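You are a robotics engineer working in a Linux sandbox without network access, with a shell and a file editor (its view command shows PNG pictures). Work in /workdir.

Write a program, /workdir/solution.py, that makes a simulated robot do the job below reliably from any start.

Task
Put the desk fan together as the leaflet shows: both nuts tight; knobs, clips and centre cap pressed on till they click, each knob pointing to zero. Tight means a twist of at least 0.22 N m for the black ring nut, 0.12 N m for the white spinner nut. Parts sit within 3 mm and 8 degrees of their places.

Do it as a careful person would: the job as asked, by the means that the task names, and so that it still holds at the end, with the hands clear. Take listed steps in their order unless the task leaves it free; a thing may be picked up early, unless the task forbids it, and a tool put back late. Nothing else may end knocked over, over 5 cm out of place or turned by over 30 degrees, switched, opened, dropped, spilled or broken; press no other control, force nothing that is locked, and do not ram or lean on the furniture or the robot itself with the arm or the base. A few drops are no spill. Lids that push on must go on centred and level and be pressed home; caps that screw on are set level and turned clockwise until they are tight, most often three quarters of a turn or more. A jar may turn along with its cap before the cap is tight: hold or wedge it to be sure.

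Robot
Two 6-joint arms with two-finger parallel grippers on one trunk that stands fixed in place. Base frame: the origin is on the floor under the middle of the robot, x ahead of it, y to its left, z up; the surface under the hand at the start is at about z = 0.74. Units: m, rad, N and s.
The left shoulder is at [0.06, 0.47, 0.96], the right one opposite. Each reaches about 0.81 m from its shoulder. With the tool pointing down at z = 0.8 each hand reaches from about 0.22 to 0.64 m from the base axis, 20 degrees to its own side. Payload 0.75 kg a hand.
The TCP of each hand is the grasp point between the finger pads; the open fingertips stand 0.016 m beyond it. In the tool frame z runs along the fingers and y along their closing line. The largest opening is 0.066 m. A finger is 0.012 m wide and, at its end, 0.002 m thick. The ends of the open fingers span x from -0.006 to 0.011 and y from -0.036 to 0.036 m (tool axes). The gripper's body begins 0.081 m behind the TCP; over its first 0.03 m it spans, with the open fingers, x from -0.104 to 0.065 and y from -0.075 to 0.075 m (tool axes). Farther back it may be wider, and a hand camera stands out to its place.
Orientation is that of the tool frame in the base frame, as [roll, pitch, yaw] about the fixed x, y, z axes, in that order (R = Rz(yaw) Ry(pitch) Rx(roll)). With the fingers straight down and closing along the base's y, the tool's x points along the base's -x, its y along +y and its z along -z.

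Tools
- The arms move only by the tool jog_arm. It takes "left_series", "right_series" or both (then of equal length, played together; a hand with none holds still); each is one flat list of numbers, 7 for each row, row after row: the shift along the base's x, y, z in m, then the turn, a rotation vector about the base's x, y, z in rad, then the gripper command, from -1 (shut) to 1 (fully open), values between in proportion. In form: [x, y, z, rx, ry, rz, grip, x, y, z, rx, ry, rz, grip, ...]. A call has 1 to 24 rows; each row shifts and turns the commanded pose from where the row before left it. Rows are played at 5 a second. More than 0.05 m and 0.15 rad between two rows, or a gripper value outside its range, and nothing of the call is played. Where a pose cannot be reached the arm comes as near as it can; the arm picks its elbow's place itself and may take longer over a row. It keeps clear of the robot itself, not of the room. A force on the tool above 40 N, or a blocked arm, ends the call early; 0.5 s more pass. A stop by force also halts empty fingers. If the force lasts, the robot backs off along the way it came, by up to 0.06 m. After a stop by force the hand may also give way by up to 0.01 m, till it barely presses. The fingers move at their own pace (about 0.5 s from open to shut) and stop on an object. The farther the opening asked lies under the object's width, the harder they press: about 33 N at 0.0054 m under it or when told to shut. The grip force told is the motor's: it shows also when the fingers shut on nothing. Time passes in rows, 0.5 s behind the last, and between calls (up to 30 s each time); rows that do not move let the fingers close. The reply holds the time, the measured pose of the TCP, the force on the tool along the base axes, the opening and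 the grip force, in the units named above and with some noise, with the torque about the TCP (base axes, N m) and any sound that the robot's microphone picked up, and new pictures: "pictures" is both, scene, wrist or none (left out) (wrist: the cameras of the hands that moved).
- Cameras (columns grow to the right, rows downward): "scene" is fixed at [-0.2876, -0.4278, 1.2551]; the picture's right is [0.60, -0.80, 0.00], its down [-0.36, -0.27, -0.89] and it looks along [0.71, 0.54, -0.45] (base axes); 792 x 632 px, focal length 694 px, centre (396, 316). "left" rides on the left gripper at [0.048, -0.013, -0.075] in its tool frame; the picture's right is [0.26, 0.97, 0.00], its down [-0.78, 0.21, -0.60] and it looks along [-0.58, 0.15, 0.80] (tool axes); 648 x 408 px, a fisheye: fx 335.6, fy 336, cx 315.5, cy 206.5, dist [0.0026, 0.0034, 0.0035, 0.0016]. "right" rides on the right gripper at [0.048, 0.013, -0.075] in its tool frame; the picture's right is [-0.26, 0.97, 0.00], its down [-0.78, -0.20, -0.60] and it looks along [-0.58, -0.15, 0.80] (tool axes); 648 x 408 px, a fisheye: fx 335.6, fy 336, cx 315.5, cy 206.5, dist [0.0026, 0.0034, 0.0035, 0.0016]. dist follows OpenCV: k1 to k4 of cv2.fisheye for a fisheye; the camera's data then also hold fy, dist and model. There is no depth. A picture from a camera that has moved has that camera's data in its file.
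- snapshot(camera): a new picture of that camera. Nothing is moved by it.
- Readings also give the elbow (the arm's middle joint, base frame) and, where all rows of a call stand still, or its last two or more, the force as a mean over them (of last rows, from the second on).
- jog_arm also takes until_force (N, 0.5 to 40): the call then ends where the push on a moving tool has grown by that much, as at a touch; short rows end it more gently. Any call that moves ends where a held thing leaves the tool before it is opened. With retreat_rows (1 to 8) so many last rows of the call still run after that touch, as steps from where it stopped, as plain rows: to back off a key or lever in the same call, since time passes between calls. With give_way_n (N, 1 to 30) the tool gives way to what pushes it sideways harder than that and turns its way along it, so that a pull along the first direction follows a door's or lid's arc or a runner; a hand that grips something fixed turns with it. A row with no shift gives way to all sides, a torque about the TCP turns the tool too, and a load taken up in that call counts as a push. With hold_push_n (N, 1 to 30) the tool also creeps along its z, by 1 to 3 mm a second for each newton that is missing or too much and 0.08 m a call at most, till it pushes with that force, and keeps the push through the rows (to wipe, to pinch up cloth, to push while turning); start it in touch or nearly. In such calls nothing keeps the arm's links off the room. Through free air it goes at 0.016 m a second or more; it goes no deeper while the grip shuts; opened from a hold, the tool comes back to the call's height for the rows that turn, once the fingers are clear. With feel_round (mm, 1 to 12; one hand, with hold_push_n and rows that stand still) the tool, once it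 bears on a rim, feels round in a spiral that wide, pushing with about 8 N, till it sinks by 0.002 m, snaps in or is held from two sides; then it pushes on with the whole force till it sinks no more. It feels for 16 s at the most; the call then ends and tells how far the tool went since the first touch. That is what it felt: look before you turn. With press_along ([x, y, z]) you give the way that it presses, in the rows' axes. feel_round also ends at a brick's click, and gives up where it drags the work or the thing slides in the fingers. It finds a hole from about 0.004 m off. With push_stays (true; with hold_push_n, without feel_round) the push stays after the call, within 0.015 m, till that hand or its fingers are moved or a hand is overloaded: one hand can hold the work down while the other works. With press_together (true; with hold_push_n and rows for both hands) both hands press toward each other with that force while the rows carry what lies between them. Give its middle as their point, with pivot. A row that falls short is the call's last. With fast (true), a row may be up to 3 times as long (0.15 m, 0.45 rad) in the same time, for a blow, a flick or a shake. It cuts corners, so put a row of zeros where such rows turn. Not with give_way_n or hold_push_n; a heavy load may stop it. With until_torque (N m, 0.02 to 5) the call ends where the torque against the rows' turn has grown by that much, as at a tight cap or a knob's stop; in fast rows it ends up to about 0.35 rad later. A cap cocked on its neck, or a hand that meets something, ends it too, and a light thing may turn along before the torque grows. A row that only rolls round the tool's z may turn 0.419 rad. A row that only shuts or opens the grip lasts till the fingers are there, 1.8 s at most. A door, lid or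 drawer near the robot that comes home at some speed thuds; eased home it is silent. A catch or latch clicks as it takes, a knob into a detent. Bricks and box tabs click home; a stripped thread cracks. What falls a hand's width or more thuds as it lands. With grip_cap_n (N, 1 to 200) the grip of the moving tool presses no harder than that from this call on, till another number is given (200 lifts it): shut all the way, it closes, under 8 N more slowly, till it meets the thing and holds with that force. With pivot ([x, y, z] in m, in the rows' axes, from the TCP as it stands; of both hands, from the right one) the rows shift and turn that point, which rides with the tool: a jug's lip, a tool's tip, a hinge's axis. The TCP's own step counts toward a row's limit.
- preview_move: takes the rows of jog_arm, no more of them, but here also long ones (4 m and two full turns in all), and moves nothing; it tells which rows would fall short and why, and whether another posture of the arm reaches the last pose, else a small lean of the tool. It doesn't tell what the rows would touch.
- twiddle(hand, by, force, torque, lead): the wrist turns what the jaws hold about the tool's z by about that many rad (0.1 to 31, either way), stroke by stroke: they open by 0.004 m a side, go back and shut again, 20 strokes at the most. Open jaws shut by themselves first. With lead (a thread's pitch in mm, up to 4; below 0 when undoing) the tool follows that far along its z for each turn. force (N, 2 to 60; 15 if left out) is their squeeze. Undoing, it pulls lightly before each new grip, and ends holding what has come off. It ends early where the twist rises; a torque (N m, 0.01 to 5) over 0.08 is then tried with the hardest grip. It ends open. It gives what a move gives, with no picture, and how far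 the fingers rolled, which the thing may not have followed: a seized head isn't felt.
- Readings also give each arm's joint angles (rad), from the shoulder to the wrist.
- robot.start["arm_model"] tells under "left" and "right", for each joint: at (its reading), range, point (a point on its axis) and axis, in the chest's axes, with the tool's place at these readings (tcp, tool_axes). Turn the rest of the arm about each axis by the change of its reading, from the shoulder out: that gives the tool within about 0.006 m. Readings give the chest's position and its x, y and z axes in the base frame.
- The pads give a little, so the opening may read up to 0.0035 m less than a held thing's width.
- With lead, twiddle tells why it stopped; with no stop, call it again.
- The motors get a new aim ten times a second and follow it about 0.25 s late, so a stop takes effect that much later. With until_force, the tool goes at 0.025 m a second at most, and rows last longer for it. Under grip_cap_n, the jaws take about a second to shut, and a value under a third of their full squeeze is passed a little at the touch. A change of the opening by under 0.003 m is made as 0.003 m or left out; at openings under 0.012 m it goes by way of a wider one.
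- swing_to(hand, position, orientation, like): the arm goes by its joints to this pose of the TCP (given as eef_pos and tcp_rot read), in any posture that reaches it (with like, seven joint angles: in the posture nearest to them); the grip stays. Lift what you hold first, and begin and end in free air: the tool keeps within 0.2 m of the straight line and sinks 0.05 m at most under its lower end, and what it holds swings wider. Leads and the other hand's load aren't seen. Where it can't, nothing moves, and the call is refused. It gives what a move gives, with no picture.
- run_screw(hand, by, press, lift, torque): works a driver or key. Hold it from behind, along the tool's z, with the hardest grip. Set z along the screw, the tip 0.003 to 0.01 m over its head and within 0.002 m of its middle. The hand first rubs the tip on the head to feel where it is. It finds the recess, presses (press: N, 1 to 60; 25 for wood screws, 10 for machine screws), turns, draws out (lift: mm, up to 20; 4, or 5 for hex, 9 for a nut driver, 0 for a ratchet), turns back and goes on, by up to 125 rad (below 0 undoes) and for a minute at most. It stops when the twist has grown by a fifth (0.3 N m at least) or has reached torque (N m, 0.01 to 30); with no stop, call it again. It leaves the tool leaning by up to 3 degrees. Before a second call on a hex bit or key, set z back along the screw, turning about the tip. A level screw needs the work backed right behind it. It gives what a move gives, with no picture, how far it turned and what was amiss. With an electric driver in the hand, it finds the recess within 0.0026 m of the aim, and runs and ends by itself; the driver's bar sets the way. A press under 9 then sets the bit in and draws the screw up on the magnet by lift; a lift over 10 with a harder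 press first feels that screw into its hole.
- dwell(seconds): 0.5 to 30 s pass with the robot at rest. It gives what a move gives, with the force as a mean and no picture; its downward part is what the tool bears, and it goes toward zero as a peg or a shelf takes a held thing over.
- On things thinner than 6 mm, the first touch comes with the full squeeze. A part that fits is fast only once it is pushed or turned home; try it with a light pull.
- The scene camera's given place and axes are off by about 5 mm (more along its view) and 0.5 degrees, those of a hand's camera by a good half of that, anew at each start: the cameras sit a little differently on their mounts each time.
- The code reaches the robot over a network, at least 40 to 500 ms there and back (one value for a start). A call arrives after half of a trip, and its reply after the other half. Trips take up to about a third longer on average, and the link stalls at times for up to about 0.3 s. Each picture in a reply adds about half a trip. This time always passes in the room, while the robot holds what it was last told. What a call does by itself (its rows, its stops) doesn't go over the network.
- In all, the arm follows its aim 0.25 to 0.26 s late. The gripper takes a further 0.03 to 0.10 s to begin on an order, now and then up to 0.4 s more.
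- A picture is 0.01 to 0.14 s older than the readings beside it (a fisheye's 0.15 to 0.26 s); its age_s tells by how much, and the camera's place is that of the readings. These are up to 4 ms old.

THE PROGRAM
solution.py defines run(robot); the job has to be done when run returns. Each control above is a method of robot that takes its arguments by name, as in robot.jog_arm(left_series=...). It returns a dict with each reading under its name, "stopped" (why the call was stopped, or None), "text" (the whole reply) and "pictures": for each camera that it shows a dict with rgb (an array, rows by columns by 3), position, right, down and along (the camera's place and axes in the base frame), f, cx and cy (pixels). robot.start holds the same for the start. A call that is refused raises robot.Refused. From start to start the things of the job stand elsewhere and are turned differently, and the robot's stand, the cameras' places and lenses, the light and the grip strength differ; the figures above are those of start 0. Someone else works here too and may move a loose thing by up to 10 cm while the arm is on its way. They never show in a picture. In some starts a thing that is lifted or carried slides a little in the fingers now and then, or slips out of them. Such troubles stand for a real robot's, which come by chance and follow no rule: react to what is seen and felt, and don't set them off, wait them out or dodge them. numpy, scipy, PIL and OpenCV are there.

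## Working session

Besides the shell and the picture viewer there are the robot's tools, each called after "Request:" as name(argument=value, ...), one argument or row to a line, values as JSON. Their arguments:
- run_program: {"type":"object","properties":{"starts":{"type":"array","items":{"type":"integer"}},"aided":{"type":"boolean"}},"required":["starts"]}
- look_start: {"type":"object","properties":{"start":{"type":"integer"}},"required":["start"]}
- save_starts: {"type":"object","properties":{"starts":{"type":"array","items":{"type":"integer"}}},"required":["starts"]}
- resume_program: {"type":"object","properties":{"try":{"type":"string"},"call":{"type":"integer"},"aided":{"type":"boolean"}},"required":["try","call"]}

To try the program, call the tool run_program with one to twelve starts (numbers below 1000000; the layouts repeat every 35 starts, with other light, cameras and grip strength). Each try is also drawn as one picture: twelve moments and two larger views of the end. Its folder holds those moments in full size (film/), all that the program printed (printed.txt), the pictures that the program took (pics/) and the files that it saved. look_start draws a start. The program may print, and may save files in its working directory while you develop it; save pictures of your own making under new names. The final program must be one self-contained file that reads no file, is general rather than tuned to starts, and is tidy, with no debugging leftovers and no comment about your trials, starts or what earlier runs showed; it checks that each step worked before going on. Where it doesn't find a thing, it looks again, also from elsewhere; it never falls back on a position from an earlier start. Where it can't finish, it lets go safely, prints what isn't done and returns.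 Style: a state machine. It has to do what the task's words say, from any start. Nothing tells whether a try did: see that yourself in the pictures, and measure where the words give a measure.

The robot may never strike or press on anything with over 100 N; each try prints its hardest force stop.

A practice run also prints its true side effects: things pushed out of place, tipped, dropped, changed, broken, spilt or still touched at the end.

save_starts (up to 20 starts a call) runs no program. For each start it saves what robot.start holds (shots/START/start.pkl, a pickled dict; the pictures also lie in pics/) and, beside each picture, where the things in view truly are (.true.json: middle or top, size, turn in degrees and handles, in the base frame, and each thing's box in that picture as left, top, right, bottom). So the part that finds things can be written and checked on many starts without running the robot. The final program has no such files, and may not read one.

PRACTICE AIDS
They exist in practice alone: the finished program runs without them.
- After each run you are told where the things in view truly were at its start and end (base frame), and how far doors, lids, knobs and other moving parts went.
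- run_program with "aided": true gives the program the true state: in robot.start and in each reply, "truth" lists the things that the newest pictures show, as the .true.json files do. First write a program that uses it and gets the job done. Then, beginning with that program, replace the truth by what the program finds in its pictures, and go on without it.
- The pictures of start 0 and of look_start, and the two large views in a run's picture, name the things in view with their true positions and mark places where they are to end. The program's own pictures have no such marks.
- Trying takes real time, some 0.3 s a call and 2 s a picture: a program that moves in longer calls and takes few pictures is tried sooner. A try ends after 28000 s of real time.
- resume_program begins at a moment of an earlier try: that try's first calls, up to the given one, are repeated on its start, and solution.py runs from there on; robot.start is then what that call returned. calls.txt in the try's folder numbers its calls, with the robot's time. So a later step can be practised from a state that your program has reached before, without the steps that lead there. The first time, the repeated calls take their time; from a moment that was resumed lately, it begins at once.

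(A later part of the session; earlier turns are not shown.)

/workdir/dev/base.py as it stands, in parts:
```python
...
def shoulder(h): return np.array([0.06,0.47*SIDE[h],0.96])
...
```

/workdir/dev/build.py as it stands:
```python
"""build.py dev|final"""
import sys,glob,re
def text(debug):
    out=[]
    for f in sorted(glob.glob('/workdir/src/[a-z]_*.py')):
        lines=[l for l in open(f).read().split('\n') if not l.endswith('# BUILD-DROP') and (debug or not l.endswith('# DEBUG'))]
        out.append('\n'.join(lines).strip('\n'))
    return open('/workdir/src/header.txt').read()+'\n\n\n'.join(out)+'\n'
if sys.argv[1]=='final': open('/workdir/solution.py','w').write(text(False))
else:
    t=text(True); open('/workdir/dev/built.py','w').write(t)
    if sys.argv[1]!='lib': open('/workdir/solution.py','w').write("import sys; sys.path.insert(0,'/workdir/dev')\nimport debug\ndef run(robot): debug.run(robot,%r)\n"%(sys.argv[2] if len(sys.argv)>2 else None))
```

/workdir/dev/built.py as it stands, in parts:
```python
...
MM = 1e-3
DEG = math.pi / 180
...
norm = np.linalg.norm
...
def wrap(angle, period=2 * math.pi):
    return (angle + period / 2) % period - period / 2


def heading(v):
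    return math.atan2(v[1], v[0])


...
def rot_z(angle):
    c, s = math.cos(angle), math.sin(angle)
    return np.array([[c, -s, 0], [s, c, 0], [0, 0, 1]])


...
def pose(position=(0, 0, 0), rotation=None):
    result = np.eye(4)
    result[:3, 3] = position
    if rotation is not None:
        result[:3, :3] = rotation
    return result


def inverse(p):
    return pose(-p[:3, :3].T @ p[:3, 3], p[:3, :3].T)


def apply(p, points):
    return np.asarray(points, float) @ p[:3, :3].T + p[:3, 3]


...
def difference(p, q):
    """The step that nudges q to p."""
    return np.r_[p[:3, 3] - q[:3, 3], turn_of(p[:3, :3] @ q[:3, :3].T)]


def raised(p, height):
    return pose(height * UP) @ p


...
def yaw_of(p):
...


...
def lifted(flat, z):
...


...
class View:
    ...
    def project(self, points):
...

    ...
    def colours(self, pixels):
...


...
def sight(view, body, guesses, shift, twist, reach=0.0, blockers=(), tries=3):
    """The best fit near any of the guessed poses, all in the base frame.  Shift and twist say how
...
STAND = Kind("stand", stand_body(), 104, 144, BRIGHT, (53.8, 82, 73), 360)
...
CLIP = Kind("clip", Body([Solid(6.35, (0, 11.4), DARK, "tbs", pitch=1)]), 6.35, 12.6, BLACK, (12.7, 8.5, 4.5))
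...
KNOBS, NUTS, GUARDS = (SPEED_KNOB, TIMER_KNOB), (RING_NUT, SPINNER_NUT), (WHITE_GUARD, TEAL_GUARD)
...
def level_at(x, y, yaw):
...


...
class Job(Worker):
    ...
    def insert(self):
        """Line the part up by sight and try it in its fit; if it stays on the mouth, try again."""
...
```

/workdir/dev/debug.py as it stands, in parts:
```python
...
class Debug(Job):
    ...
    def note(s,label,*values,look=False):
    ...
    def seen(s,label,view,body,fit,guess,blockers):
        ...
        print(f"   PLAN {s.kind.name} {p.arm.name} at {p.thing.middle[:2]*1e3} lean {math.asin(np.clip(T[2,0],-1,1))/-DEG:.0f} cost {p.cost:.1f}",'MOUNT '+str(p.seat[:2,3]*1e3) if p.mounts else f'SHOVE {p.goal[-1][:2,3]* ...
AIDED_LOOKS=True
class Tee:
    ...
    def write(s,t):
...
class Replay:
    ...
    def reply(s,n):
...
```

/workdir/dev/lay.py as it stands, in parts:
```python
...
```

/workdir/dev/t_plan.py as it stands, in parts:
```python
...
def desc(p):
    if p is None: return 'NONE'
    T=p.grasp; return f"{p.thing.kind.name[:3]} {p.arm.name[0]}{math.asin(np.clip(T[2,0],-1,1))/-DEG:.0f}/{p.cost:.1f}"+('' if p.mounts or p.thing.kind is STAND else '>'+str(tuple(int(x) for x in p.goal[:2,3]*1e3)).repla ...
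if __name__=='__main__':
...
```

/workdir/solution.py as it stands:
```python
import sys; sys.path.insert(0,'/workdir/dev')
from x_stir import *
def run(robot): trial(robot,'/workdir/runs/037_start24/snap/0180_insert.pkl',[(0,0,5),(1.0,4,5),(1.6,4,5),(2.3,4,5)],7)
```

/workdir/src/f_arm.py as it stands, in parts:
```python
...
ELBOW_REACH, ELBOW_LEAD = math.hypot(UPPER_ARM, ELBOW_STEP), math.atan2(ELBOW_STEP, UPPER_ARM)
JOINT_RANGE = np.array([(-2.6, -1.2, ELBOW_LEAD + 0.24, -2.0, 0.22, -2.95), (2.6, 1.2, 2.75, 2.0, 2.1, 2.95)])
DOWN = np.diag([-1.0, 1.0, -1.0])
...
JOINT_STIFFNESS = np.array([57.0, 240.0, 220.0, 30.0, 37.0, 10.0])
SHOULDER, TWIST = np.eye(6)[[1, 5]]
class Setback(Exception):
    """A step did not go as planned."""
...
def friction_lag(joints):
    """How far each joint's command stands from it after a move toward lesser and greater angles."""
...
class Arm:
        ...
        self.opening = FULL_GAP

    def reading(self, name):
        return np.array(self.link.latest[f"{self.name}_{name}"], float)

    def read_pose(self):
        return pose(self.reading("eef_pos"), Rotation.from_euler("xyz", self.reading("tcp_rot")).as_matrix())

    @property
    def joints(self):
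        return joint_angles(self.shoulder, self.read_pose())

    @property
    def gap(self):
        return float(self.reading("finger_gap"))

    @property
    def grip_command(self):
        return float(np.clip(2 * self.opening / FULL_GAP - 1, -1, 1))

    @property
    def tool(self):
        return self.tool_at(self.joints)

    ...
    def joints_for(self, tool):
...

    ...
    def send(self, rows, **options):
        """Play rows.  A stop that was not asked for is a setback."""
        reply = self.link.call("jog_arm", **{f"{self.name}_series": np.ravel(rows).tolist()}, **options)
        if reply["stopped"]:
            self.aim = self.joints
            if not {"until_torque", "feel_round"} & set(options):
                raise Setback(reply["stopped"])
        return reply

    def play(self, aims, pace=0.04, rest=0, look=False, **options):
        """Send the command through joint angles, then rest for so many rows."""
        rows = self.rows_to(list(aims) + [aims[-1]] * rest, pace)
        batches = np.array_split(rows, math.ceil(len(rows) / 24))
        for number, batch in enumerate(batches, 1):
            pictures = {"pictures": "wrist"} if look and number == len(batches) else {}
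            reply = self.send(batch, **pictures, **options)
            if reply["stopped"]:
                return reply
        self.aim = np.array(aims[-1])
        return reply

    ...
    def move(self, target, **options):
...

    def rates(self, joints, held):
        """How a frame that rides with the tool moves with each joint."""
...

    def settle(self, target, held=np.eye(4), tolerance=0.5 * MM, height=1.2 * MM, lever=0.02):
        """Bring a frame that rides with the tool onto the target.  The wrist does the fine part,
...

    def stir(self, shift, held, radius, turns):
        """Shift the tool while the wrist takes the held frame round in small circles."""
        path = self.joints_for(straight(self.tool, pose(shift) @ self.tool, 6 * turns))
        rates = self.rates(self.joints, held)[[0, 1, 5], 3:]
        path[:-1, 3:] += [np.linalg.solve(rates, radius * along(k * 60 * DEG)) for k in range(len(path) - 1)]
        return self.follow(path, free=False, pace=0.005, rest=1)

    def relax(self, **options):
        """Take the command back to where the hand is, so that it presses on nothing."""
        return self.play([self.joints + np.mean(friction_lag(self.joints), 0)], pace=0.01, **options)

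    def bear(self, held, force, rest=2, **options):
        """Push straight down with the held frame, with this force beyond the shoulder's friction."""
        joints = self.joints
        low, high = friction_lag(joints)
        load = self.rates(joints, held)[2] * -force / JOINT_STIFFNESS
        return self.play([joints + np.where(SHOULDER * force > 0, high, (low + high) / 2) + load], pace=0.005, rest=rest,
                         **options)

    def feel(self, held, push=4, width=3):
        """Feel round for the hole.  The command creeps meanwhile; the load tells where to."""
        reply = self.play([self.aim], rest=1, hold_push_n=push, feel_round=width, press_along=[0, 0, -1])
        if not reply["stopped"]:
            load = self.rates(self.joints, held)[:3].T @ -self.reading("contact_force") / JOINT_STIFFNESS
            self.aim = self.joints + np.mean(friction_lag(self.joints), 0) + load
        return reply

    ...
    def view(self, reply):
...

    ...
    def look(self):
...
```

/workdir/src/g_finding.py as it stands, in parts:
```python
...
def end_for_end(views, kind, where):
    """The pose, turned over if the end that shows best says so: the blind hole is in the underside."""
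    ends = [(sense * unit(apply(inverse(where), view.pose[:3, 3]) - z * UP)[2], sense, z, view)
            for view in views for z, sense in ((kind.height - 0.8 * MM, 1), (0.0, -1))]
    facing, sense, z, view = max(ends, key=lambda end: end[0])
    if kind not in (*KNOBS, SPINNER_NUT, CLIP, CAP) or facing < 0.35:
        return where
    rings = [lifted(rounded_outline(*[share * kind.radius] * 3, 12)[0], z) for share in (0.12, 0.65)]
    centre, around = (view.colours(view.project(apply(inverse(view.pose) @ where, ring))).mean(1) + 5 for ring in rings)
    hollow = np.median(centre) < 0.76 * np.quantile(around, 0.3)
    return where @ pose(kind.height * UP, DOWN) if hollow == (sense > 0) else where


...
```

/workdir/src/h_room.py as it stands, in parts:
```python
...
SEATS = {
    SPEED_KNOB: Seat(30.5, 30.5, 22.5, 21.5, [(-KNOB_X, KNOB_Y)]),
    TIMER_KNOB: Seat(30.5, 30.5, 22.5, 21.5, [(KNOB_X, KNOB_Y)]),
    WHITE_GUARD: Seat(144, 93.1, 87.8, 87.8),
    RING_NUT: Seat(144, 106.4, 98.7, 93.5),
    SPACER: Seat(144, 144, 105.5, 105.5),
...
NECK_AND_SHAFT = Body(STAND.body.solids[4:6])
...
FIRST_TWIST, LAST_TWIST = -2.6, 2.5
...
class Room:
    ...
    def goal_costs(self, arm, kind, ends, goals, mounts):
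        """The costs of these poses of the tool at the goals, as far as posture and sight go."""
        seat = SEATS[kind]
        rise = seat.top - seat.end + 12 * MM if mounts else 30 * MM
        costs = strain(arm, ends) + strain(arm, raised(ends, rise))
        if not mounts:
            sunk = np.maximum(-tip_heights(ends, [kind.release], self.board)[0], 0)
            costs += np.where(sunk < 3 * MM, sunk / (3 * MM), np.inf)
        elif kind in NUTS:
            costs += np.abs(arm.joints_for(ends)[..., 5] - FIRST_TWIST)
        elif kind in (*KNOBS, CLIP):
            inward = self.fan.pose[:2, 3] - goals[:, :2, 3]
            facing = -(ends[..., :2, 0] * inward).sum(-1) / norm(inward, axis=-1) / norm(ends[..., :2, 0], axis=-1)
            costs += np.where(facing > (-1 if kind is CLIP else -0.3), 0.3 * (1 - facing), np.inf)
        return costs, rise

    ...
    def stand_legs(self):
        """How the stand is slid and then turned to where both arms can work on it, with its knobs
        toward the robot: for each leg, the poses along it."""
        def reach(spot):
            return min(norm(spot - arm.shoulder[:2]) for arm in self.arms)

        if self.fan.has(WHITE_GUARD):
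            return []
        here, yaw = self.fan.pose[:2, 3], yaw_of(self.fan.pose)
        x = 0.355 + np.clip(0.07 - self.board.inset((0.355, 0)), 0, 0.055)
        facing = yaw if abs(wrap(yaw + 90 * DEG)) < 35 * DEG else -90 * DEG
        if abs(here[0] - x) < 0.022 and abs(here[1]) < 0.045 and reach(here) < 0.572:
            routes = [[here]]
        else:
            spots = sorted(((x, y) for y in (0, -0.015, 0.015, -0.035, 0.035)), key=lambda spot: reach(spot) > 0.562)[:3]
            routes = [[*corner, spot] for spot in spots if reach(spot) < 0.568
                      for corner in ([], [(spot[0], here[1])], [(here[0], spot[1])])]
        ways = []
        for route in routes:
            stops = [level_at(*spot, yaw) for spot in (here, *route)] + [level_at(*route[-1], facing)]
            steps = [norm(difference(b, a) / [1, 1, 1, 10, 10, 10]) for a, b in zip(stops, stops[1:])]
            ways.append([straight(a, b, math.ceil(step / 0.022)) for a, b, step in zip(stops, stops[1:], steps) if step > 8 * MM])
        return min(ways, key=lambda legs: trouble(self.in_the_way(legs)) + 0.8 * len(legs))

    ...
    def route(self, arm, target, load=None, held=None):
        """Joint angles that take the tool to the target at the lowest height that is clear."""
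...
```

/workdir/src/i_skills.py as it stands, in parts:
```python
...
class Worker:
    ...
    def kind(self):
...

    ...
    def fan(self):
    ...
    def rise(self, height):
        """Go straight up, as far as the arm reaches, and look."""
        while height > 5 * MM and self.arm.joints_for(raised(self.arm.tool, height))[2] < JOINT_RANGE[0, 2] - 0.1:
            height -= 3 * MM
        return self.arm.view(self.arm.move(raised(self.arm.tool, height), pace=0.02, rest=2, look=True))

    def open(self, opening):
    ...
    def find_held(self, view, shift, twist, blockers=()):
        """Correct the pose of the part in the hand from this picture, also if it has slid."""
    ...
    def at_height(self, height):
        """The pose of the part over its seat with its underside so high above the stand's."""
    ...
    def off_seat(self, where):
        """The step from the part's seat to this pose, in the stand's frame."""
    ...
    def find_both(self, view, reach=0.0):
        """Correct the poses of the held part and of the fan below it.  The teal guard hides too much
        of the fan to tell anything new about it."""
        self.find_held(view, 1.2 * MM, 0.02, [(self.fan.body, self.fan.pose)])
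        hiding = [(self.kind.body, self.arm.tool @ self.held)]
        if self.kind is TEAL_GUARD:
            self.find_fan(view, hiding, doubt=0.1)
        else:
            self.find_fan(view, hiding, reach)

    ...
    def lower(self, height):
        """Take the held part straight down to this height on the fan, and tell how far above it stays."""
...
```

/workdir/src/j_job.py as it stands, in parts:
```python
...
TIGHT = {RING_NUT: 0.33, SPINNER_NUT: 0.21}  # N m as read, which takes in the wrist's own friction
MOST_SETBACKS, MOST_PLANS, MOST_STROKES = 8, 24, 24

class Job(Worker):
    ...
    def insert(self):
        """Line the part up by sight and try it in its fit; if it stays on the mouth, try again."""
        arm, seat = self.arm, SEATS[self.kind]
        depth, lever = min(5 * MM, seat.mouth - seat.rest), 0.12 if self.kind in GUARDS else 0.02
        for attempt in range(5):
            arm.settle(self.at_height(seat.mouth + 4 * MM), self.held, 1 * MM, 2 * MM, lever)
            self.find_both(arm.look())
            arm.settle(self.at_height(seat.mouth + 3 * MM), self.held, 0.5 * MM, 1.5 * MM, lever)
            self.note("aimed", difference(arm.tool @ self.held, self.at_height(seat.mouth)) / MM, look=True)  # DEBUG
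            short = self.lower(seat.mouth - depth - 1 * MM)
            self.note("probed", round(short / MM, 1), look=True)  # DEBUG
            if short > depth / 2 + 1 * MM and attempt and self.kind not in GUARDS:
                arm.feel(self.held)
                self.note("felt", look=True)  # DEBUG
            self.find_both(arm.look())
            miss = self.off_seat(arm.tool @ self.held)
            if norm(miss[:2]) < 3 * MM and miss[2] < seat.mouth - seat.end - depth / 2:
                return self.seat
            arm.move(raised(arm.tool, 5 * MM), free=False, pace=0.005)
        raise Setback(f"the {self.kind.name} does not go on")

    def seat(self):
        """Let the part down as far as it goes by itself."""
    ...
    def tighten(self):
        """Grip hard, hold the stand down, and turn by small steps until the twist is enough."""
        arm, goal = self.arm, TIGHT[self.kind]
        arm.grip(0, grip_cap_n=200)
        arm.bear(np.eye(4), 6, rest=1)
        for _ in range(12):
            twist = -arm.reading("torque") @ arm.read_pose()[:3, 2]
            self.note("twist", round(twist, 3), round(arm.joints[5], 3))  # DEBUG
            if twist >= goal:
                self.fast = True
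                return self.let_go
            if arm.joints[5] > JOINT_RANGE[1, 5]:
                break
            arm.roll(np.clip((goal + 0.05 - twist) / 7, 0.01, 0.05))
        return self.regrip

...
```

```bash
cd /workdir && python - <<'EOF'
import re
def sub(path, old, new):
    t=open(path).read(); assert t.count(old)==1, (path, old, t.count(old)); open(path,'w').write(t.replace(old,new))
f='src/f_arm.py'
t=open(f).read(); a=t.index('    def stir('); b=t.index('    def relax('); open(f,'w').write(t[:a]+t[b:])
sub(f,'ELBOW_LEAD + 0.24, -2.0','ELBOW_LEAD + 0.29, -2.0')
sub(f,'''        if reply["stopped"]:
            self.aim = self.joints
''','''        if reply["stopped"]:
            self.aim = self.neutral
''')
sub(f,'''    @property
    def gap(self):''','''    @property
    def neutral(self):
        """The command with which the hand stays where it is and presses on nothing."""
        return self.joints + np.mean(friction_lag(self.joints), 0)

    @property
    def gap(self):''')
sub(f,'''        return self.play([self.joints + np.mean(friction_lag(self.joints), 0)], pace=0.01, **options)''','''        return self.play([self.neutral], pace=0.01, **options)''')
sub(f,'''            self.aim = self.joints + np.mean(friction_lag(self.joints), 0) + load''','''            self.aim = self.neutral + load''')
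sub(f,'''        """Send the command through joint angles, then rest for so many rows."""
''','''        """Send the command through joint angles, then rest for so many rows.  The elbow is kept bent."""
        aims = np.array(aims)
        aims[:, 2] = np.maximum(aims[:, 2], JOINT_RANGE[0, 2] - 0.05)
''')
sub(f,'        self.aim = np.array(aims[-1])\n','        self.aim = aims[-1]\n')
sub(f,'''    def bear(self, held, force, rest=2, **options):
        """Push straight down with the held frame, with this force beyond the shoulder's friction."""
        joints = self.joints
        low, high = friction_lag(joints)
        load = self.rates(joints, held)[2] * -force / JOINT_STIFFNESS
        return self.play([joints + np.where(SHOULDER * force > 0, high, (low + high) / 2) + load], pace=0.005, rest=rest,
                         **options)
''','''    def bear(self, held, force, rest=2):
        """Push straight down with the held frame, with this force beyond the shoulder's friction."""
        joints = self.joints
        load = self.rates(joints, held)[2] * -force / JOINT_STIFFNESS
        return self.play([np.where(SHOULDER, joints + friction_lag(joints)[1], self.neutral) + load], pace=0.005, rest=rest)
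''')
f='src/i_skills.py'
sub(f,'[2] < JOINT_RANGE[0, 2] - 0.1:','[2] < JOINT_RANGE[0, 2]:')
sub(f,'self.find_held(view, 1.2 * MM, 0.02, [(self.fan.body, self.fan.pose)])','self.find_held(view, 1.2 * MM, 0.02, [(NECK_AND_SHAFT, self.fan.pose)])')
f='src/g_finding.py'
sub(f,'''    rings = [lifted(''','''    seen = sight(view, kind.body, [where], 4 * MM, 1 * DEG, 7 * MM)
    rings = [lifted(''')
sub(f,'''    centre, around = (view.colours(view.project(apply(inverse(view.pose) @ where, ring))).mean(1) + 5 for ring in rings)''','''    centre, around = (view.colours(view.project(apply(seen.where, ring))).mean(1) + 5 for ring in rings)''')
sub(f,'''if hollow == (sense > 0) else where''','''if seen.support > 0.45 and hollow == (sense > 0) else where''')
f='src/h_room.py'
sub(f,'''            costs += np.where(sunk < 3 * MM, sunk / (3 * MM), np.inf)
        elif kind in NUTS:
            costs += np.abs(arm.joints_for(ends)[..., 5] - FIRST_TWIST)
''','''            return costs + np.where(sunk < 3 * MM, sunk / (3 * MM), np.inf), rise
        joints = arm.joints_for(ends)
        costs += np.where(joints[..., 2] > 0.6, 6 * np.maximum(0.9 - joints[..., 2], 0), np.inf)
        if kind in NUTS:
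            costs += np.abs(joints[..., 5] - FIRST_TWIST)
''')
sub(f,'np.where(facing > (-1 if kind is CLIP else -0.3), 0.3 * (1 - facing), np.inf)','np.where(facing > -0.3, 0.3 * (1 - facing), np.inf)')
f='src/j_job.py'
t=open(f).read(); a=t.index('        for attempt in range(5):'); b=t.index('        raise Setback(f"the {self.kind.name} does not go on")')
t=t[:a]+'''        for attempt, aside in enumerate(AIMS):
            arm.settle(self.at_height(seat.mouth + 6 * MM), self.held, 1.5 * MM, 2.5 * MM, lever)
            self.find_both(arm.look())
            aim = pose(rot_z(heading(arm.tool[:3, 0])) @ aside) @ self.at_height(seat.mouth + 3 * MM)
            arm.settle(aim, self.held, 0.6 * MM, 1.5 * MM, lever)
            self.note("aimed", difference(arm.tool @ self.held, self.at_height(seat.mouth)) / MM, look=True)  # DEBUG
            short = self.lower(seat.mouth - depth - 1 * MM)
            self.note("probed", round(short / MM, 1), look=True)  # DEBUG
            if short > depth / 2 + 1 * MM and attempt % 3 == 2 and self.kind not in GUARDS:
                arm.feel(self.held)
                self.note("felt", look=True)  # DEBUG
            self.find_both(arm.look())
            miss = self.off_seat(arm.tool @ self.held)
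            if norm(miss[:2]) < 3 * MM and miss[2] < seat.mouth - seat.end - depth / 2:
                return self.seat
            self.find_both(arm.view(arm.move(raised(arm.tool, 12 * MM), free=False, pace=0.005, rest=2, look=True)))
'''+t[b:]
open(f,'w').write(t)
sub(f,'MOST_SETBACKS, MOST_PLANS','''AIMS = np.array([(0, 0, 0)] * 3 + [(1.1, 0, 0), (-1.1, 0, 0), (0, 0, 0), (0, 0.9, 0), (0, -0.9, 0), (0, 0, 0)]) * MM
MOST_SETBACKS, MOST_PLANS''')
sub(f,'for _ in range(12):','for _ in range(25):')
sub('dev/debug.py','AIDED_LOOKS=True','AIDED_LOOKS=False')
EOF
python dev/build.py lib && cd dev && (python t_plan.py 0 > /tmp/p0.txt 2>&1 & python t_plan.py 1 > /tmp/p1.txt 2>&1; wait) ; sort -n /tmp/p0.txt /tmp/p1.txt
```

```text
Still running in the background as job /tmp/bash_jobs.1000/12683ceb64fe (pid 8841).
```

```bash
sort -n /tmp/p0.txt /tmp/p1.txt; top -bn1 | head -12
```

```text
0 spe r-0/0.1>(400,-223), tim r-0/0.0>(352,-175), sta l20/0.3, sta r-0/0.1, spi l-0/0.1>(496,400), cli r-30/0.9>(400,-175) 22
1 spe l-0/0.0>(352,160), cli r-0/0.0>(400,-127), sta r20/0.3, sta l-0/0.1, spi l40/1.9>(304,160), cli r-10/0.4>(304,-175), cli l40/2.4, cli r40/1.5>(496,-175), cli r-10/3.7 29
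2 spa l-0/0.0>(376,136), tim l-0/0.0>(448,112), cli l-0/0.0>(304,136), cli r-0/0.0>(376,-271), sta r-0/0.0, sta r-0/0.0 17
3 spi l-0/0.0>(352,136), sta r30/0.4, sta r30/0.5, tim r30/2.2>(568,-79), rin l-0/0.1>(496,304), spi l-10/0.4>(376,160), cli r-30/1.7>(544,-7) 52
4 cli r10/0.2>(304,-151), cli r10/0.2>(424,-151), cli r-0/0.0>(376,-151), cen l10/0.2>(328,184), sta l10/0.1, sta l-0/0.0, spe l-10/0.4>(472,112), cli r-0/0.0>(304,-199), cli l48/2.7 23
5 tim r30/0.7>(400,-199), spi l-0/0.0>(424,256), cli l-0/0.0>(376,256), sta l10/0.1, sta l-0/0.0, rin l-0/0.1>(496,496), cli r-30/1.7>(544,-7) 27
6 tim r-0/0.0>(400,-175), sta r20/0.3, spi l-30/0.9>(400,160), cli r30/0.9>(568,-103), cli r-10/2.3 13
7 sta r10/0.1, spe l-0/0.2>(352,304), tim l-0/0.1>(448,88), spa r30/0.7>(520,-55), cli r40/2.1>(520,-31), cli l40/3.0 30
8 pro l-0/0.0>(328,304), cli r-0/0.0>(376,-151), cen r20/0.3>(544,-175), sta l-0/0.0, sta l-0/0.0, tim l30/0.8>(568,184), rin l-0/0.2>(496,424), cli r30/1.2>(568,-31), cli l48/2.3 25
9 spe r20/0.5>(376,-151), spi l-0/0.0>(472,304), cli r10/0.2>(376,-247), sta r40/0.9, tim r40/2.3, rin l-20/0.9>(568,256), cli r40/1.2>(544,-7), cli l30/2.8, cli r-30/1.8>(256,136) 167
10 tim l-0/0.1>(424,136), spi r-0/0.0>(328,-175), cli r10/0.1>(424,-199), cen r-0/0.0>(376,-151), sta r30/0.5, rin l-0/0.1>(520,304), cli r-20/0.5>(448,-223), cli r-10/3.3, cli r48/2.1>(544,40), cli l20/3.7 86
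11 tim l-0/0.0>(424,232), sta l30/0.5, sta l-0/0.0, cli r48/1.7>(544,16), cli r-0/0.0>(256,-151), cli l30/1.3>(352,160) 113
12 tim l-0/0.0>(304,232), cli r20/0.4>(424,-247), cli l10/0.2>(304,136), sta l20/0.3, sta r-0/0.0, cli r40/1.7>(544,16) 27
13 spe l-0/0.0>(328,160), tim l-0/0.0>(400,160), sta l20/0.3, rin l30/1.6>(520,160), spi l40/1.1>(473,258), cli r-0/0.0>(304,-175), cli l40/2.2, cli r30/1.2>(520,-7), cli l40/3.1 102
14 sta r-0/0.0, spa l-0/0.0>(328,256), spi l-0/0.0>(424,184), whi l-0/0.0>(496,304), spe l48/3.0>(544,136), cli l-30/1.3>(424,136), cli r40/2.4>(520,16), cli l30/3.7 30
15 cli r-0/0.1>(400,-127), sta l-0/0.0, tim r-0/0.0>(400,-295), spi l-0/0.3>(328,160), cli r40/1.7>(520,-7) 32
16 sta l-0/0.0, tim r20/1.2>(496,-55), rin l-10/0.9>(544,400), cli r40/1.6>(520,-7), cen r-0/0.0>(328,-175) 31
18 tim r-0/0.0>(400,-151), sta r30/0.5, sta l-0/0.0, cli r-10/3.7, cli r-20/0.6>(304,-175), cli l40/2.4 18
20 spe r-0/0.0>(376,-175), cli r-0/0.1>(400,-247), cen r-0/0.0>(424,-151), sta r40/0.8, cli r-10/2.6, cli r30/1.1>(544,-31), cli l40/2.8 27
22 cli r-0/0.1>(376,-151), cli l-0/0.0>(304,160), cli l-0/0.0>(400,160), sta l30/0.5, sta l-0/0.1, spe l-0/0.2>(448,400), tim r-0/0.0>(400,-223), rin l-0/0.1>(496,400) 20
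24 sta l20/0.3, spi l-0/0.1>(496,400), cli r48/2.0>(376,-151) 14
26 spe r-0/0.0>(328,-151), sta l30/0.5, tim l-0/0.1>(472,256), rin l-0/0.0>(472,304), cli r-10/2.6, cli r30/1.2>(568,-31), cli l48/5.1 31
28 spe l-0/0.0>(376,160), cli l-0/0.0>(304,136), sta l10/0.1, sta r-0/0.0, rin l40/1.9>(496,184) 13
30 spe r20/0.4>(400,-175), sta l20/0.3, sta l-0/0.1, rin l-10/0.6>(496,376), cli r-10/2.4, cli r48/4.2>(546,-12), NONE clip 14
32 cli l-0/0.0>(424,184), sta l30/0.5, spa l30/0.7>(496,350) 11
34 cli r30/0.6>(400,-175), cen r-0/0.0>(328,-223), sta l10/0.1, cli r-30/1.8>(424,-199), cli r48/2.6>(544,-7) 44
top - 23:02:27 up 11:36,  0 users,  load average: 1.13, 1.41, 0.84
Tasks: 83 total, 2 running, 81 sleep, 0 d-sleep, 0 stopped, 0 zombie
%Cpu(s): 48.8 us,  2.4 sy,  0.0 ni, 48.8 id,  0.0 wa,  0.0 hi,  0.0 si,  0.0 st 
MiB Mem :   3984.7 total,   3444.6 free,    428.0 used,    337.8 buff/cache     
MiB Swap:      0.0 total,      0.0 free,      0.0 used.   3556.7 avail Mem 

  PID USER      PR  NI    VIRT    RES    SHR S  %CPU  %MEM     TIME+ COMMAND
 8847 agent     20   0  541552 146288  54528 R  98.8   3.6   9:42.43 python3.13
    1 root      10 -10   67624  14392   9952 S   0.0   0.4   2:12.53 process_a+
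    2 root      20   0       0      0      0 S   0.0   0.0   0:00.01 kthreadd
    3 root      20   0       0      0      0 S   0.0   0.0   0:00.00 pool_work+
    4 root       0 -20       0      0      0 I   0.0   0.0   0:00.00 kworker/R+
```

```bash
cd /workdir && pkill -f t_plan.py; ls runs | tail -8; grep -n "PLAN clip" runs/037*/log.txt; awk '/PLAN clip/{p=1} p' runs/037*/log.txt | grep -E "PLAN|fan sup|aimed|probed|bear|on fan|== (offer|insert|inspect|tap)" | cut -c1-190 | head -90
```

```text
034_start33
034_start4
034_start7
035_start24
035_start7
036_start24
037_start24
038_start24
267:   PLAN clip left at [336.4 176.8] lean 10 cost 0.8 MOUNT [-59.6 -59.6]
295:   PLAN clip right at [ 299. -163.] lean 10 cost 0.8 MOUNT [ 59.6 -59.6]
335:   PLAN clip right at [ 340.8 -106.1] lean -20 cost 1.9 MOUNT [59.6 59.6]
340:   PLAN clip right at [299.5 -95.5] lean 48 cost 2.0 FERRY [ 400. -176.]
350:   PLAN clip right at [ 402.9 -177.1] lean -0 cost 0.8 MOUNT [59.6 59.6]
378:   PLAN clip right at [ 340.5 -107.7] lean 48 cost 2.4 FERRY [ 381.7 -152. ]
382:   PLAN clip right at [ 342.9 -101.8] lean -30 cost 1.5 FERRY [ 376. -152.]
387:   PLAN clip right at [ 340.5 -108. ] lean 48 cost 2.8 FERRY [ 381.7 -152. ]
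391:   PLAN clip right at [ 342.7 -102.1] lean -30 cost 1.5 FERRY [ 376. -152.]
401:   PLAN clip right at [ 378.1 -151.6] lean 20 cost 2.3 MOUNT [-59.6  59.6]
   PLAN clip left at [336.4 176.8] lean 10 cost 0.8 MOUNT [-59.6 -59.6]
[676] == offer t=1372 cpu=47
[677]   fan sup 0.79/74 d [ 2.1 -1.2 -0.3  0.  -0.   0.1] part-seat [-2.3  0.3 20.8  0.2 -0.1 -0.2] TRUE-seat [-1.7  1.2 21.7] yaw 0 tilt 1
[677] == insert t=1377 cpu=47
[681]   fan sup 0.76/56 d [ 0.   0.1  1.3 -0.1 -0.2 -0. ] part-seat [ 1.3 -0.2 10.3  0.  -0.1 -0.1] TRUE-seat [ 1.3  1.2 11.7] yaw 0 tilt 1
[686]   aimed [-0.  -0.4  2.6  0.4  2.4 -0.5] F=[-4.   6.9  0.5] gap=11.8 TRUE-seat [ 0.3  1.2 11.7] yaw 0 tilt 1
[688]   probed -2.0 F=[-0.5  0.6  2.5] gap=11.8 TRUE-seat [0.3 1.2 1.7] yaw 0 tilt 1
[689]   fan sup 0.63/42 d [ 0.3  0.5  0.4  0.  -0.1  0.3] part-seat [ 0.6 -0.4 -0.5  0.   0.  -0.4] TRUE-seat [0.3 1.2 0.7] yaw 0 tilt 1
[691]   bear 4 F=[-1.5  2.8  9.3] gap=11.8 
[692]   bear 8 F=[-2.7  4.5 14.6] gap=11.8 
[693]   bear 12 F=[-0.5  2.1 19.2] gap=11.8 
[694]   bear 16 F=[-1.   2.3 21.7] gap=11.8 
[696] == inspect t=1400 cpu=47
[697]   fan sup 0.71/100 d [-0.8 -0.7 -0.9  0.  -0.1 -0.5]  
[697]   on fan sup 0.87/42 d [ 0.5  0.1 -0.1  0.9  0.1  0. ]  TRUE-seat [ 1.3  1.2 -0.3] yaw 0 tilt 0
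   PLAN clip right at [ 299. -163.] lean 10 cost 0.8 MOUNT [ 59.6 -59.6]
[712] == offer t=1439 cpu=55
[713]   fan sup 0.81/76 d [-1.1  2.1 -0.2  0.   0.2  0. ] part-seat [ 1.9 -1.6 19.7 -0.3 -0.5 -0.1] TRUE-seat [ 0.7 -1.1 20.7] yaw 0 tilt 0
[713] == insert t=1444 cpu=55
[717]   fan sup 0.74/52 d [-0.5  0.1  0.6  0.1  0.1  0.3] part-seat [-0.6  0.4  9.3 -0.3 -0.3 -0.1] TRUE-seat [-1.3  0.9 10.7] yaw 0 tilt 0
[724]   aimed [-0.3 -0.3  3.9  5.5 -4.7  4.1] F=[ 2.8  4.3 -1.9] gap=11.8 TRUE-seat [-1.3 -0.1 12.7] yaw 0 tilt 1
[726]   probed 4.9 F=[ 0.1  0.9 14.6] gap=11.8 TRUE-seat [-3.3 -0.1  7.7] yaw 0 tilt 1
[727]   fan sup 0.75/45 d [-0.2  0.3 -0.1  0.1  0.1 -0.3] part-seat [-0.6 -0.2  7.   0.8 -0.3  0.3] TRUE-seat [-3.3 -0.1  7.7] yaw 0 tilt 1
[731]   fan sup 0.79/60 d [-0.1  0.5 -0.6  0.2  0.1  0.4] part-seat [-1.   0.2 12.8  1.  -0.  -0.6] TRUE-seat [-2.3  0.9 13.7] yaw 0 tilt 1
[739]   aimed [-0.1  0.7  2.2 -2.6  1.9  2.2] F=[-1.4 -3.6  0.2] gap=11.8 TRUE-seat [-1.3  0.9 10.7] yaw 0 tilt 1
[741]   probed 0.9 F=[2.3 2.3 3.6] gap=11.8 TRUE-seat [-1.3  0.9  2.7] yaw 0 tilt 1
[742]   fan sup 0.79/42 d [-0.4 -0.1  1.   0.  -0.  -0. ] part-seat [ 2.8  2.  -0.7 -0.3 -0.1  0.2] TRUE-seat [-1.3  0.9  2.7] yaw 0 tilt 1
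[746]   fan sup 0.81/55 d [ 0.3  0.1 -0.6  0.   0.1 -0. ] part-seat [-0.7 -0.7 13.1  0.4 -0.1 -0.1] TRUE-seat [-2.3 -1.1 15.7] yaw 0 tilt 1
[753]   aimed [-0.1  0.4  2.2 -4.7  0.3 -0.6] F=[1.4 1.4 1.5] gap=11.8 TRUE-seat [-1.3 -1.1 12.7] yaw 0 tilt 1
[755]   probed 2.6 F=[0.8 1.5 5.5] gap=11.8 TRUE-seat [-0.3  0.9  6.7] yaw 0 tilt 1
[756]   fan sup 0.76/45 d [-0.5  0.4  0.   0.1  0.1 -0.1] part-seat [ 1.5  0.9  4.7  0.1 -0.  -0. ] TRUE-seat [-0.3  0.9  6.7] yaw 0 tilt 1
[759]   bear 4 F=[-2.7 -3.   3.4] gap=11.8 
[760]   bear 8 F=[-1.1 -1.6 13. ] gap=11.8 
[761]   bear 12 F=[ 1.6  2.1 17.6] gap=11.8 
[762]   bear 16 F=[ 2.4  3.2 18.4] gap=11.8 
[764] == inspect t=1509 cpu=57
[765]   fan sup 0.72/96 d [-0.5 -1.4 -0.6 -0.1  0.  -0. ]  
[765]   on fan sup 0.73/62 d [ 0.6 -0.2  0.6  0.  -1.  -0. ]  TRUE-seat [-0.3  0.9 -0.3] yaw 0 tilt 0
   PLAN clip right at [ 340.8 -106.1] lean -20 cost 1.9 MOUNT [59.6 59.6]
   PLAN clip right at [299.5 -95.5] lean 48 cost 2.0 FERRY [ 400. -176.]
   PLAN clip right at [ 402.9 -177.1] lean -0 cost 0.8 MOUNT [59.6 59.6]
[791] == offer t=1582 cpu=67
[793]   fan sup 0.68/114 d [ 0.  -2.3 -0.7 -0.4 -0.  -0.1] part-seat [-1.5  1.3 23.  -4.4 -6.3  0.7] TRUE-seat [-3.1  1.3 23.7] yaw 0 tilt 1
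[793] == insert t=1589 cpu=67
[800]   fan sup 0.68/69 d [-0.2  0.3  0.5  0.1  0.2 -0.5] part-seat [-1.4  1.  10.2 -0.6  0.4  0.7] TRUE-seat [-1.1 -0.7 11.7] yaw 0 tilt 7
[806]   aimed [-0.4  0.2  3.1  6.4  6.1  5.7] F=[ 3.3  3.9 -2.4] gap=12.2 TRUE-seat [-0.1 -1.7 11.7] yaw 0 tilt 8
[808]   probed -2.3 F=[12.4 12.  10.1] gap=12.2 TRUE-seat [0.8 0.4 0.7] yaw 0 tilt 6
[809]   fan sup 0.71/40 d [-0.6  0.4 -0.   0.   0.2 -0.1] part-seat [-0.4  0.9 -0.3  0.5 -0.1  0.4] TRUE-seat [0.8 0.4 0.7] yaw 0 tilt 6
[811]   bear 4 F=[1.3 1.2 8.5] gap=12.2 
[812]   bear 8 F=[-1.6 -1.2 11.5] gap=12.2 
[813]   bear 12 F=[-2.2 -0.5 17.7] gap=12.2 
[814]   bear 16 F=[-8.5 -8.8 19.7] gap=12.2 
[816] == inspect t=1620 cpu=68
[817]   fan sup 0.53/133 d [-0.6 -0.6 -0.3 -0.   0.1  0.3]  
[817]   on fan sup 0.75/42 d [ 0.2  0.5  0.2 -0.2 -0.3  0. ]  TRUE-seat [-0.2  0.4 -0.3] yaw 0 tilt 0
   PLAN clip right at [ 340.5 -107.7] lean 48 cost 2.4 FERRY [ 381.7 -152. ]
   PLAN clip right at [ 342.9 -101.8] lean -30 cost 1.5 FERRY [ 376. -152.]
   PLAN clip right at [ 340.5 -108. ] lean 48 cost 2.8 FERRY [ 381.7 -152. ]
   PLAN clip right at [ 342.7 -102.1] lean -30 cost 1.5 FERRY [ 376. -152.]
   PLAN clip right at [ 378.1 -151.6] lean 20 cost 2.3 MOUNT [-59.6  59.6]
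[849] == offer t=1710 cpu=80
[850]   fan sup 0.69/34 d [ 1.6  0.2  0.3 -0.   0.2 -0.7] part-seat [-4.6  4.  19.1 -0.3 -0.2  0.9] TRUE-seat [-7.6  2.4 19.7] yaw 0 tilt 1
[850] == insert t=1715 cpu=80
[853]   fan sup 0.73/20 d [ 0.   0.1 -0.7 -0.1  0.  -0.1] part-seat [-0.3 -1.  12.4  0.1 -0.1 -0.1] TRUE-seat [-2.6 -1.6 12.7] yaw 0 tilt 1
[861]   aimed [ 0.1  0.2  7.6  4.6 -1.7  4.1] F=[ 8.5 12.7 -2.1] gap=11.8 TRUE-seat [-1.6 -0.6 15.7] yaw 0 tilt 3
[863]   probed 2.5 F=[11.6 17.6  0.4] gap=11.8 TRUE-seat [-1.6 -0.6  4.7] yaw 0 tilt 3
[864]   fan sup 0.00/0 d [ 0.  0.  0. -0. -0. -0.] part-seat [ 0.8  0.5  5.1  0.7 -0.4  0.3] TRUE-seat [-1.6 -0.6  4.7] yaw 0 tilt 3
[869]   bear 4 F=[ -8.5 -13.2   4.6] gap=11.8 
[870]   bear 8 F=[ 6.6 10.1 16.8] gap=11.8 
[871]   bear 12 F=[-3.7 -7.1 14. ] gap=11.8 
[872]   bear 16 F=[ 3.9  4.7 23. ] gap=11.8 
[873]   bear 20 F=[-6.  -8.5 19.1] gap=11.8 
[875] == inspect t=1752 cpu=81
[876]   fan sup 0.00/0 d [-0.2  0.2  0.1 -0.  -0.  -0.2]  
[876]   on fan sup 0.85/62 d [ 1.5  0.9  0.9 -0.   0.3  0. ]  TRUE-seat [-0.6  0.4  0.7] yaw 0 tilt 0
[876] == tap t=1754 cpu=81
[886]   bear 8 F=[ 3.8  5.9 14. ] gap=0.0 
[887]   bear 14 F=[-1.2 -3.9 16.1] gap=0.0 
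[888]   bear 20 F=[ 6.2  7.6 24.7] gap=0.0 
[889]   bear 25 F=[ 2.2  1.1 28.7] gap=0.0 
[893] == inspect t=1782 cpu=81
[894]   fan sup 0.00/0 d [ 0. -0.  0. -0.  0.  0.]  
[894]   on fan sup 0.79/35 d [ 0.6  0.6  0.8  0.3  0.5 -0. ]  TRUE-seat [-1.6  0.4 -0.3] yaw 0 tilt 0
   PLAN centre cap right at [ 329.1 -252.9] lean 10 cost 0.5 MOUNT [0. 0.]
   PLAN centre cap right at [ 329.1 -252.9] lean 10 cost 0.5 MOUNT [0. 0.]
   PLAN centre cap right at [ 327.9 -251.3] lean 10 cost 0.5 MOUNT [0. 0.]
[988]   fan sup 0.75/348 d [ 0.6 -1.5 -0.5 -0.3  0.2  0.9]  
   PLAN centre cap right at [ 328. -255.] lean 10 cost 0.5 MOUNT [0. 0.]
[1004] == offer t=2093 cpu=95
[1005]   fan sup 0.94/40 d [-0.6  0.8 -0.1 -0.2 -0.1  0.2] part-seat [ 0.7 -0.1 20.2 -0.1  0.2 -0. ] TRUE-seat [-0.9 -0.3 19.5] yaw 0 tilt 1
```

```bash
cd /workdir && cat > dev/ed.py <<'EOF'
def sub(path, old, new):
    path='/workdir/'+path
    t=open(path).read(); assert t.count(old)==1, (path, old, t.count(old)); open(path,'w').write(t.replace(old,new))
def between(path, a, b, new):
    path='/workdir/'+path
    t=open(path).read(); i=t.index(a); j=t.index(b,i); open(path,'w').write(t[:i]+new+t[j:])
EOF
python - <<'EOF'
import sys; sys.path.insert(0,'/workdir/dev')
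from ed import *
f='src/h_room.py'
sub(f,'np.where(facing > -0.3, 0.3 * (1 - facing), np.inf)','0.3 * (1 - facing) + np.where(facing > -0.3, 0, 0.8 if kind is CLIP else np.inf)')
sub(f,'''            return min(norm(spot - arm.shoulder[:2]) for arm in self.arms)

''','''            return min(norm(spot - arm.shoulder[:2]) for arm in self.arms)

        def facing(spot):
            def farthest_clip(turned):
                return max(reach(apply(level_at(*spot, turned), seat[:3, 3])[:2]) for seat in SEATS[CLIP].places)

            best = min(np.arange(-110, -69, 5) * DEG, key=farthest_clip)
            good = abs(wrap(yaw + 90 * DEG)) < 30 * DEG and farthest_clip(yaw) < max(farthest_clip(best) + 9 * MM, 0.555)
            return yaw if good else best

''')
sub(f,'''        facing = yaw if abs(wrap(yaw + 90 * DEG)) < 35 * DEG else -90 * DEG
        if abs(here[0] - x) < 0.022 and''','''        if -0.022 < here[0] - x < 0.012 and''')
sub(f,'level_at(*route[-1], facing)]','level_at(*route[-1], facing(route[-1]))]')
sub('dev/t_plan.py',"''  if" if False else "('' if p.mounts or p.thing.kind is STAND else","('' if p.mounts else str((*(int(x) for x in p.goal[-1][:2,3]*1e3),round(yaw_of(p.goal[-1])/DEG))).replace(' ','') if p.thing.kind is STAND else")
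EOF
python dev/build.py lib && cd dev && (timeout 550 python t_plan.py 0 > /tmp/p0.txt 2>&1 & timeout 550 python t_plan.py 1 > /tmp/p1.txt 2>&1; wait) ; sort -n /tmp/p0.txt /tmp/p1.txt
```

```text
0 spe r-0/0.1>(400,-223), tim r-0/0.0>(352,-175), cli l-0/0.0>(424,184), sta l20/0.3(355,0,94), sta r-0/0.1(355,0,-90), spi l-0/0.1>(496,400), cli r-20/0.7>(376,-151), cli r-10/2.2 21
1 spe l-0/0.0>(352,160), cli r-0/0.0>(304,-127), cli r-0/0.0>(328,-151), sta r20/0.3(355,0,61), sta r-0/0.1(355,0,-90), spi l-30/1.1>(328,160), cli r40/1.5>(496,-175), cli r20/3.6 17
2 spa l-0/0.0>(376,136), tim l-0/0.0>(448,112), cli l-0/0.0>(304,136), cli r-0/0.0>(376,-271), sta r-0/0.0(355,-150,-90), sta r-0/0.0(355,0,-90) 16
3 spi l-0/0.0>(352,136), sta r30/0.4(504,-15,-89), sta r30/0.5(355,0,-89), tim r30/2.2>(568,-79), rin l-0/0.1>(496,304), spi l-10/0.4>(376,160), cli r-30/0.9>(352,-175), cli r20/3.8 17
4 cli r10/0.2>(304,-151), cli r10/0.2>(424,-151), cli r-0/0.0>(376,-151), cen l10/0.2>(328,184), sta l10/0.1(355,15,-18), sta l-0/0.0(355,15,-100), spe l-10/0.4>(472,112), cli r-0/0.0>(304,-199), cli l48/3.2 29
5 tim r30/0.7>(400,-199), spi l-0/0.0>(424,256), cli l-0/0.0>(376,256), sta l10/0.1(355,145,-90), sta l-0/0.0(355,0,-90), rin l-0/0.1>(496,496), cli r-20/3.4 17
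6 tim r-0/0.0>(400,-175), sta r20/0.3(355,-15,-91), sta r-0/0.0(355,-15,-80), spi l-30/0.9>(400,160), cli r30/2.3 13
7 sta r10/0.1(355,-15,-77), spe l-0/0.2>(352,304), tim l-0/0.1>(448,88), spa r30/0.7>(520,-55), cli r20/2.6 14
8 pro l-0/0.0>(328,304), cli r-0/0.0>(376,-151), cen r20/0.3>(544,-175), sta l-0/0.0(355,150,-90), sta l-0/0.0(355,0,-90), tim l30/0.8>(568,184), rin l-0/0.2>(496,424), cli r-0/0.1>(376,-175), cli r20/3.5 16
9 spe r20/0.5>(376,-151), spi l-0/0.0>(472,304), cli r10/0.2>(376,-247), sta r40/0.9(355,0,-108), sta r-0/0.0(355,0,-90), tim r-0/0.1>(376,-151), rin l-20/0.9>(568,256), cli r-10/2.5, cli r20/3.7 17
10 tim l-0/0.1>(424,136), spi r-0/0.0>(328,-175), cli r10/0.1>(424,-199), cen r-0/0.0>(376,-151), sta r30/0.5(355,0,-105), sta r-0/0.0(355,0,-90), rin l-0/0.1>(520,304), cli r-10/2.6, cli r-20/0.5>(448,-223), cli r20/3.9 19
11 tim l-0/0.0>(424,232), sta l30/0.5(355,86,-110), sta l-0/0.0(355,0,-110), sta r-0/0.0(355,0,-90), cli r-10/2.6, cli r-30/0.9>(400,-175), cli r20/3.5 20
12 tim l-0/0.0>(304,232), cli r20/0.4>(424,-247), cli l10/0.2>(304,136), sta l20/0.3(355,0,23), sta r-0/0.0(355,0,-90), cli r20/3.7 15
13 spe l-0/0.0>(328,160), tim l-0/0.0>(400,160), sta l20/0.3(355,15,-90), rin l30/1.6>(520,160), spi l40/1.1>(473,258), cli r20/3.8, cli r30/1.2>(520,-7), cli l40/2.4 52
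14 sta r-0/0.0(358,-15,-99), sta r-0/0.0(358,-15,-80), spa l-0/0.0>(328,256), spi l-0/0.0>(424,184), whi l-0/0.0>(496,304), spe l48/2.3, cli r20/3.3 11
15 cli r-0/0.1>(376,-151), sta l10/0.1(355,-15,-81), tim r-0/0.0>(400,-295), spi l-0/0.0>(328,160), cli r-10/0.3>(400,-175), cli r20/2.7 18
16 sta l-0/0.0(355,0,-83), tim r20/1.2>(496,-55), rin l-10/0.9>(544,400), cli r-10/0.4>(400,-151), cli r20/3.9, cen r-0/0.0>(328,-175) 14
17 tim r-0/0.1>(376,-175), cli r-0/0.0>(400,-127), sta r30/0.5(355,0,-137), sta l-0/0.0(355,0,-90), spe l-0/0.2>(472,352), cli r-10/2.3, cli r-10/0.5>(424,-151), cli r20/3.6, cen r-0/0.1>(496,-343) 24
18 tim r-0/0.0>(400,-151), sta r30/0.5(355,14,34), sta l-0/0.1(355,14,-100), cli r20/3.8, cli r-20/0.6>(304,-151), cli l40/3.1 20
19 only 12, pro l-0/0.0>(328,232), cli r-0/0.0>(376,-271), sta r20/0.3(355,0,5), sta l-0/0.0(355,0,-90), spe l-0/0.2>(328,136), rin l-10/0.6>(544,304), cli r-10/0.4>(400,-199), cli r20/3.7 20
20 spe r-0/0.0>(376,-199), cli r-0/0.1>(400,-151), cen r-0/0.0>(424,-223), sta r40/0.8(361,-15,-63), sta r-0/0.0(361,-15,-80), cli r-10/0.4>(352,-175), cli r20/2.9 19
21 cli r-0/0.0>(328,-127), sta r30/0.5(512,14,-91), sta l30/0.5(355,15,-91), rin l-0/0.1>(472,280), cli r-10/3.9, cli r40/1.5>(568,-31), cli l48/2.8 23
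22 cli r-0/0.1>(376,-151), cli l-0/0.0>(304,160), cli l-0/0.0>(400,160), sta l30/0.5(355,0,115), sta l-0/0.1(355,0,-90), spe l-0/0.2>(448,400), tim r-0/0.0>(400,-223), rin l-0/0.1>(496,400) 21
23 spa l-0/0.0>(400,184), sta l30/0.5(355,15,-106), cli r-20/2.6, cli r-30/0.9>(376,-151), cli r20/4.9 14
24 sta l20/0.3(355,0,-90), spi l-0/0.1>(496,400), cli r48/2.0>(376,-151) 15
25 cli r10/0.1>(424,-127), sta l30/0.8(355,15,166), sta l-0/0.0(355,15,-100), rin l-0/0.0>(520,376), cli r-20/0.6>(376,-151), cli r20/3.7, cli r48/2.2>(378,-151), cli r20/5.0, cen r-30/1.0>(328,-151) 18
26 spe r-0/0.0>(328,-151), sta l30/0.5(355,-15,-100), sta r-0/0.0(355,-15,-80), tim l-0/0.1>(472,256), rin l-0/0.0>(472,304), cli r20/3.4 13
27 spe r-0/0.0>(448,-271), rin l-0/0.0>(328,160), sta r-0/0.0(355,-150,-90), sta r-0/0.0(355,0,-90), cli r-10/2.5, cli r48/1.6>(424,-151), cli r20/3.6 15
28 spe l-0/0.0>(376,160), cli l-0/0.0>(304,136), sta l10/0.1(355,0,-3), sta r-0/0.0(355,0,-90), rin l40/1.9>(496,184) 14
29 sta l30/0.5(355,15,-96), rin l-10/0.4>(424,160), cli r-30/1.0>(328,-199), cli r20/5.1, cli r48/1.7>(544,-7), cli l40/2.2 54
30 spe r20/0.4>(400,-175), sta l20/0.3(355,0,101), sta l-0/0.1(355,0,-90), rin l-10/0.6>(496,376), cli r-10/2.4, cli r40/1.7>(520,-181), cli r-20/1.8>(520,-178), cli r20/3.4 11
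31 spe r-0/0.1>(424,-199), tim r-0/0.0>(304,-175), sta l30/0.5(355,-14,-7), sta r-0/0.0(355,-14,-80), spi l48/1.5>(304,136), cli r-10/0.5>(400,-175), cli r20/2.8 20
32 cli l-0/0.0>(424,184), sta l30/0.5(355,15,-99), spa l30/0.7>(496,350) 11
33 spi l-0/0.1>(448,328), cli l-0/0.0>(376,304), cen r20/0.5>(448,-103), sta l10/0.1(402,182,-90), sta l-0/0.0(402,35,-90), sta l-0/0.0(402,35,-105), cli l48/1.9>(448,184) 11
34 cli r30/0.6>(400,-175), cen r-0/0.0>(328,-223), sta l10/0.1(360,-14,-80), cli r-30/1.2>(424,-175), cli r-30/1.8>(424,-199), cli r20/2.8 20
```

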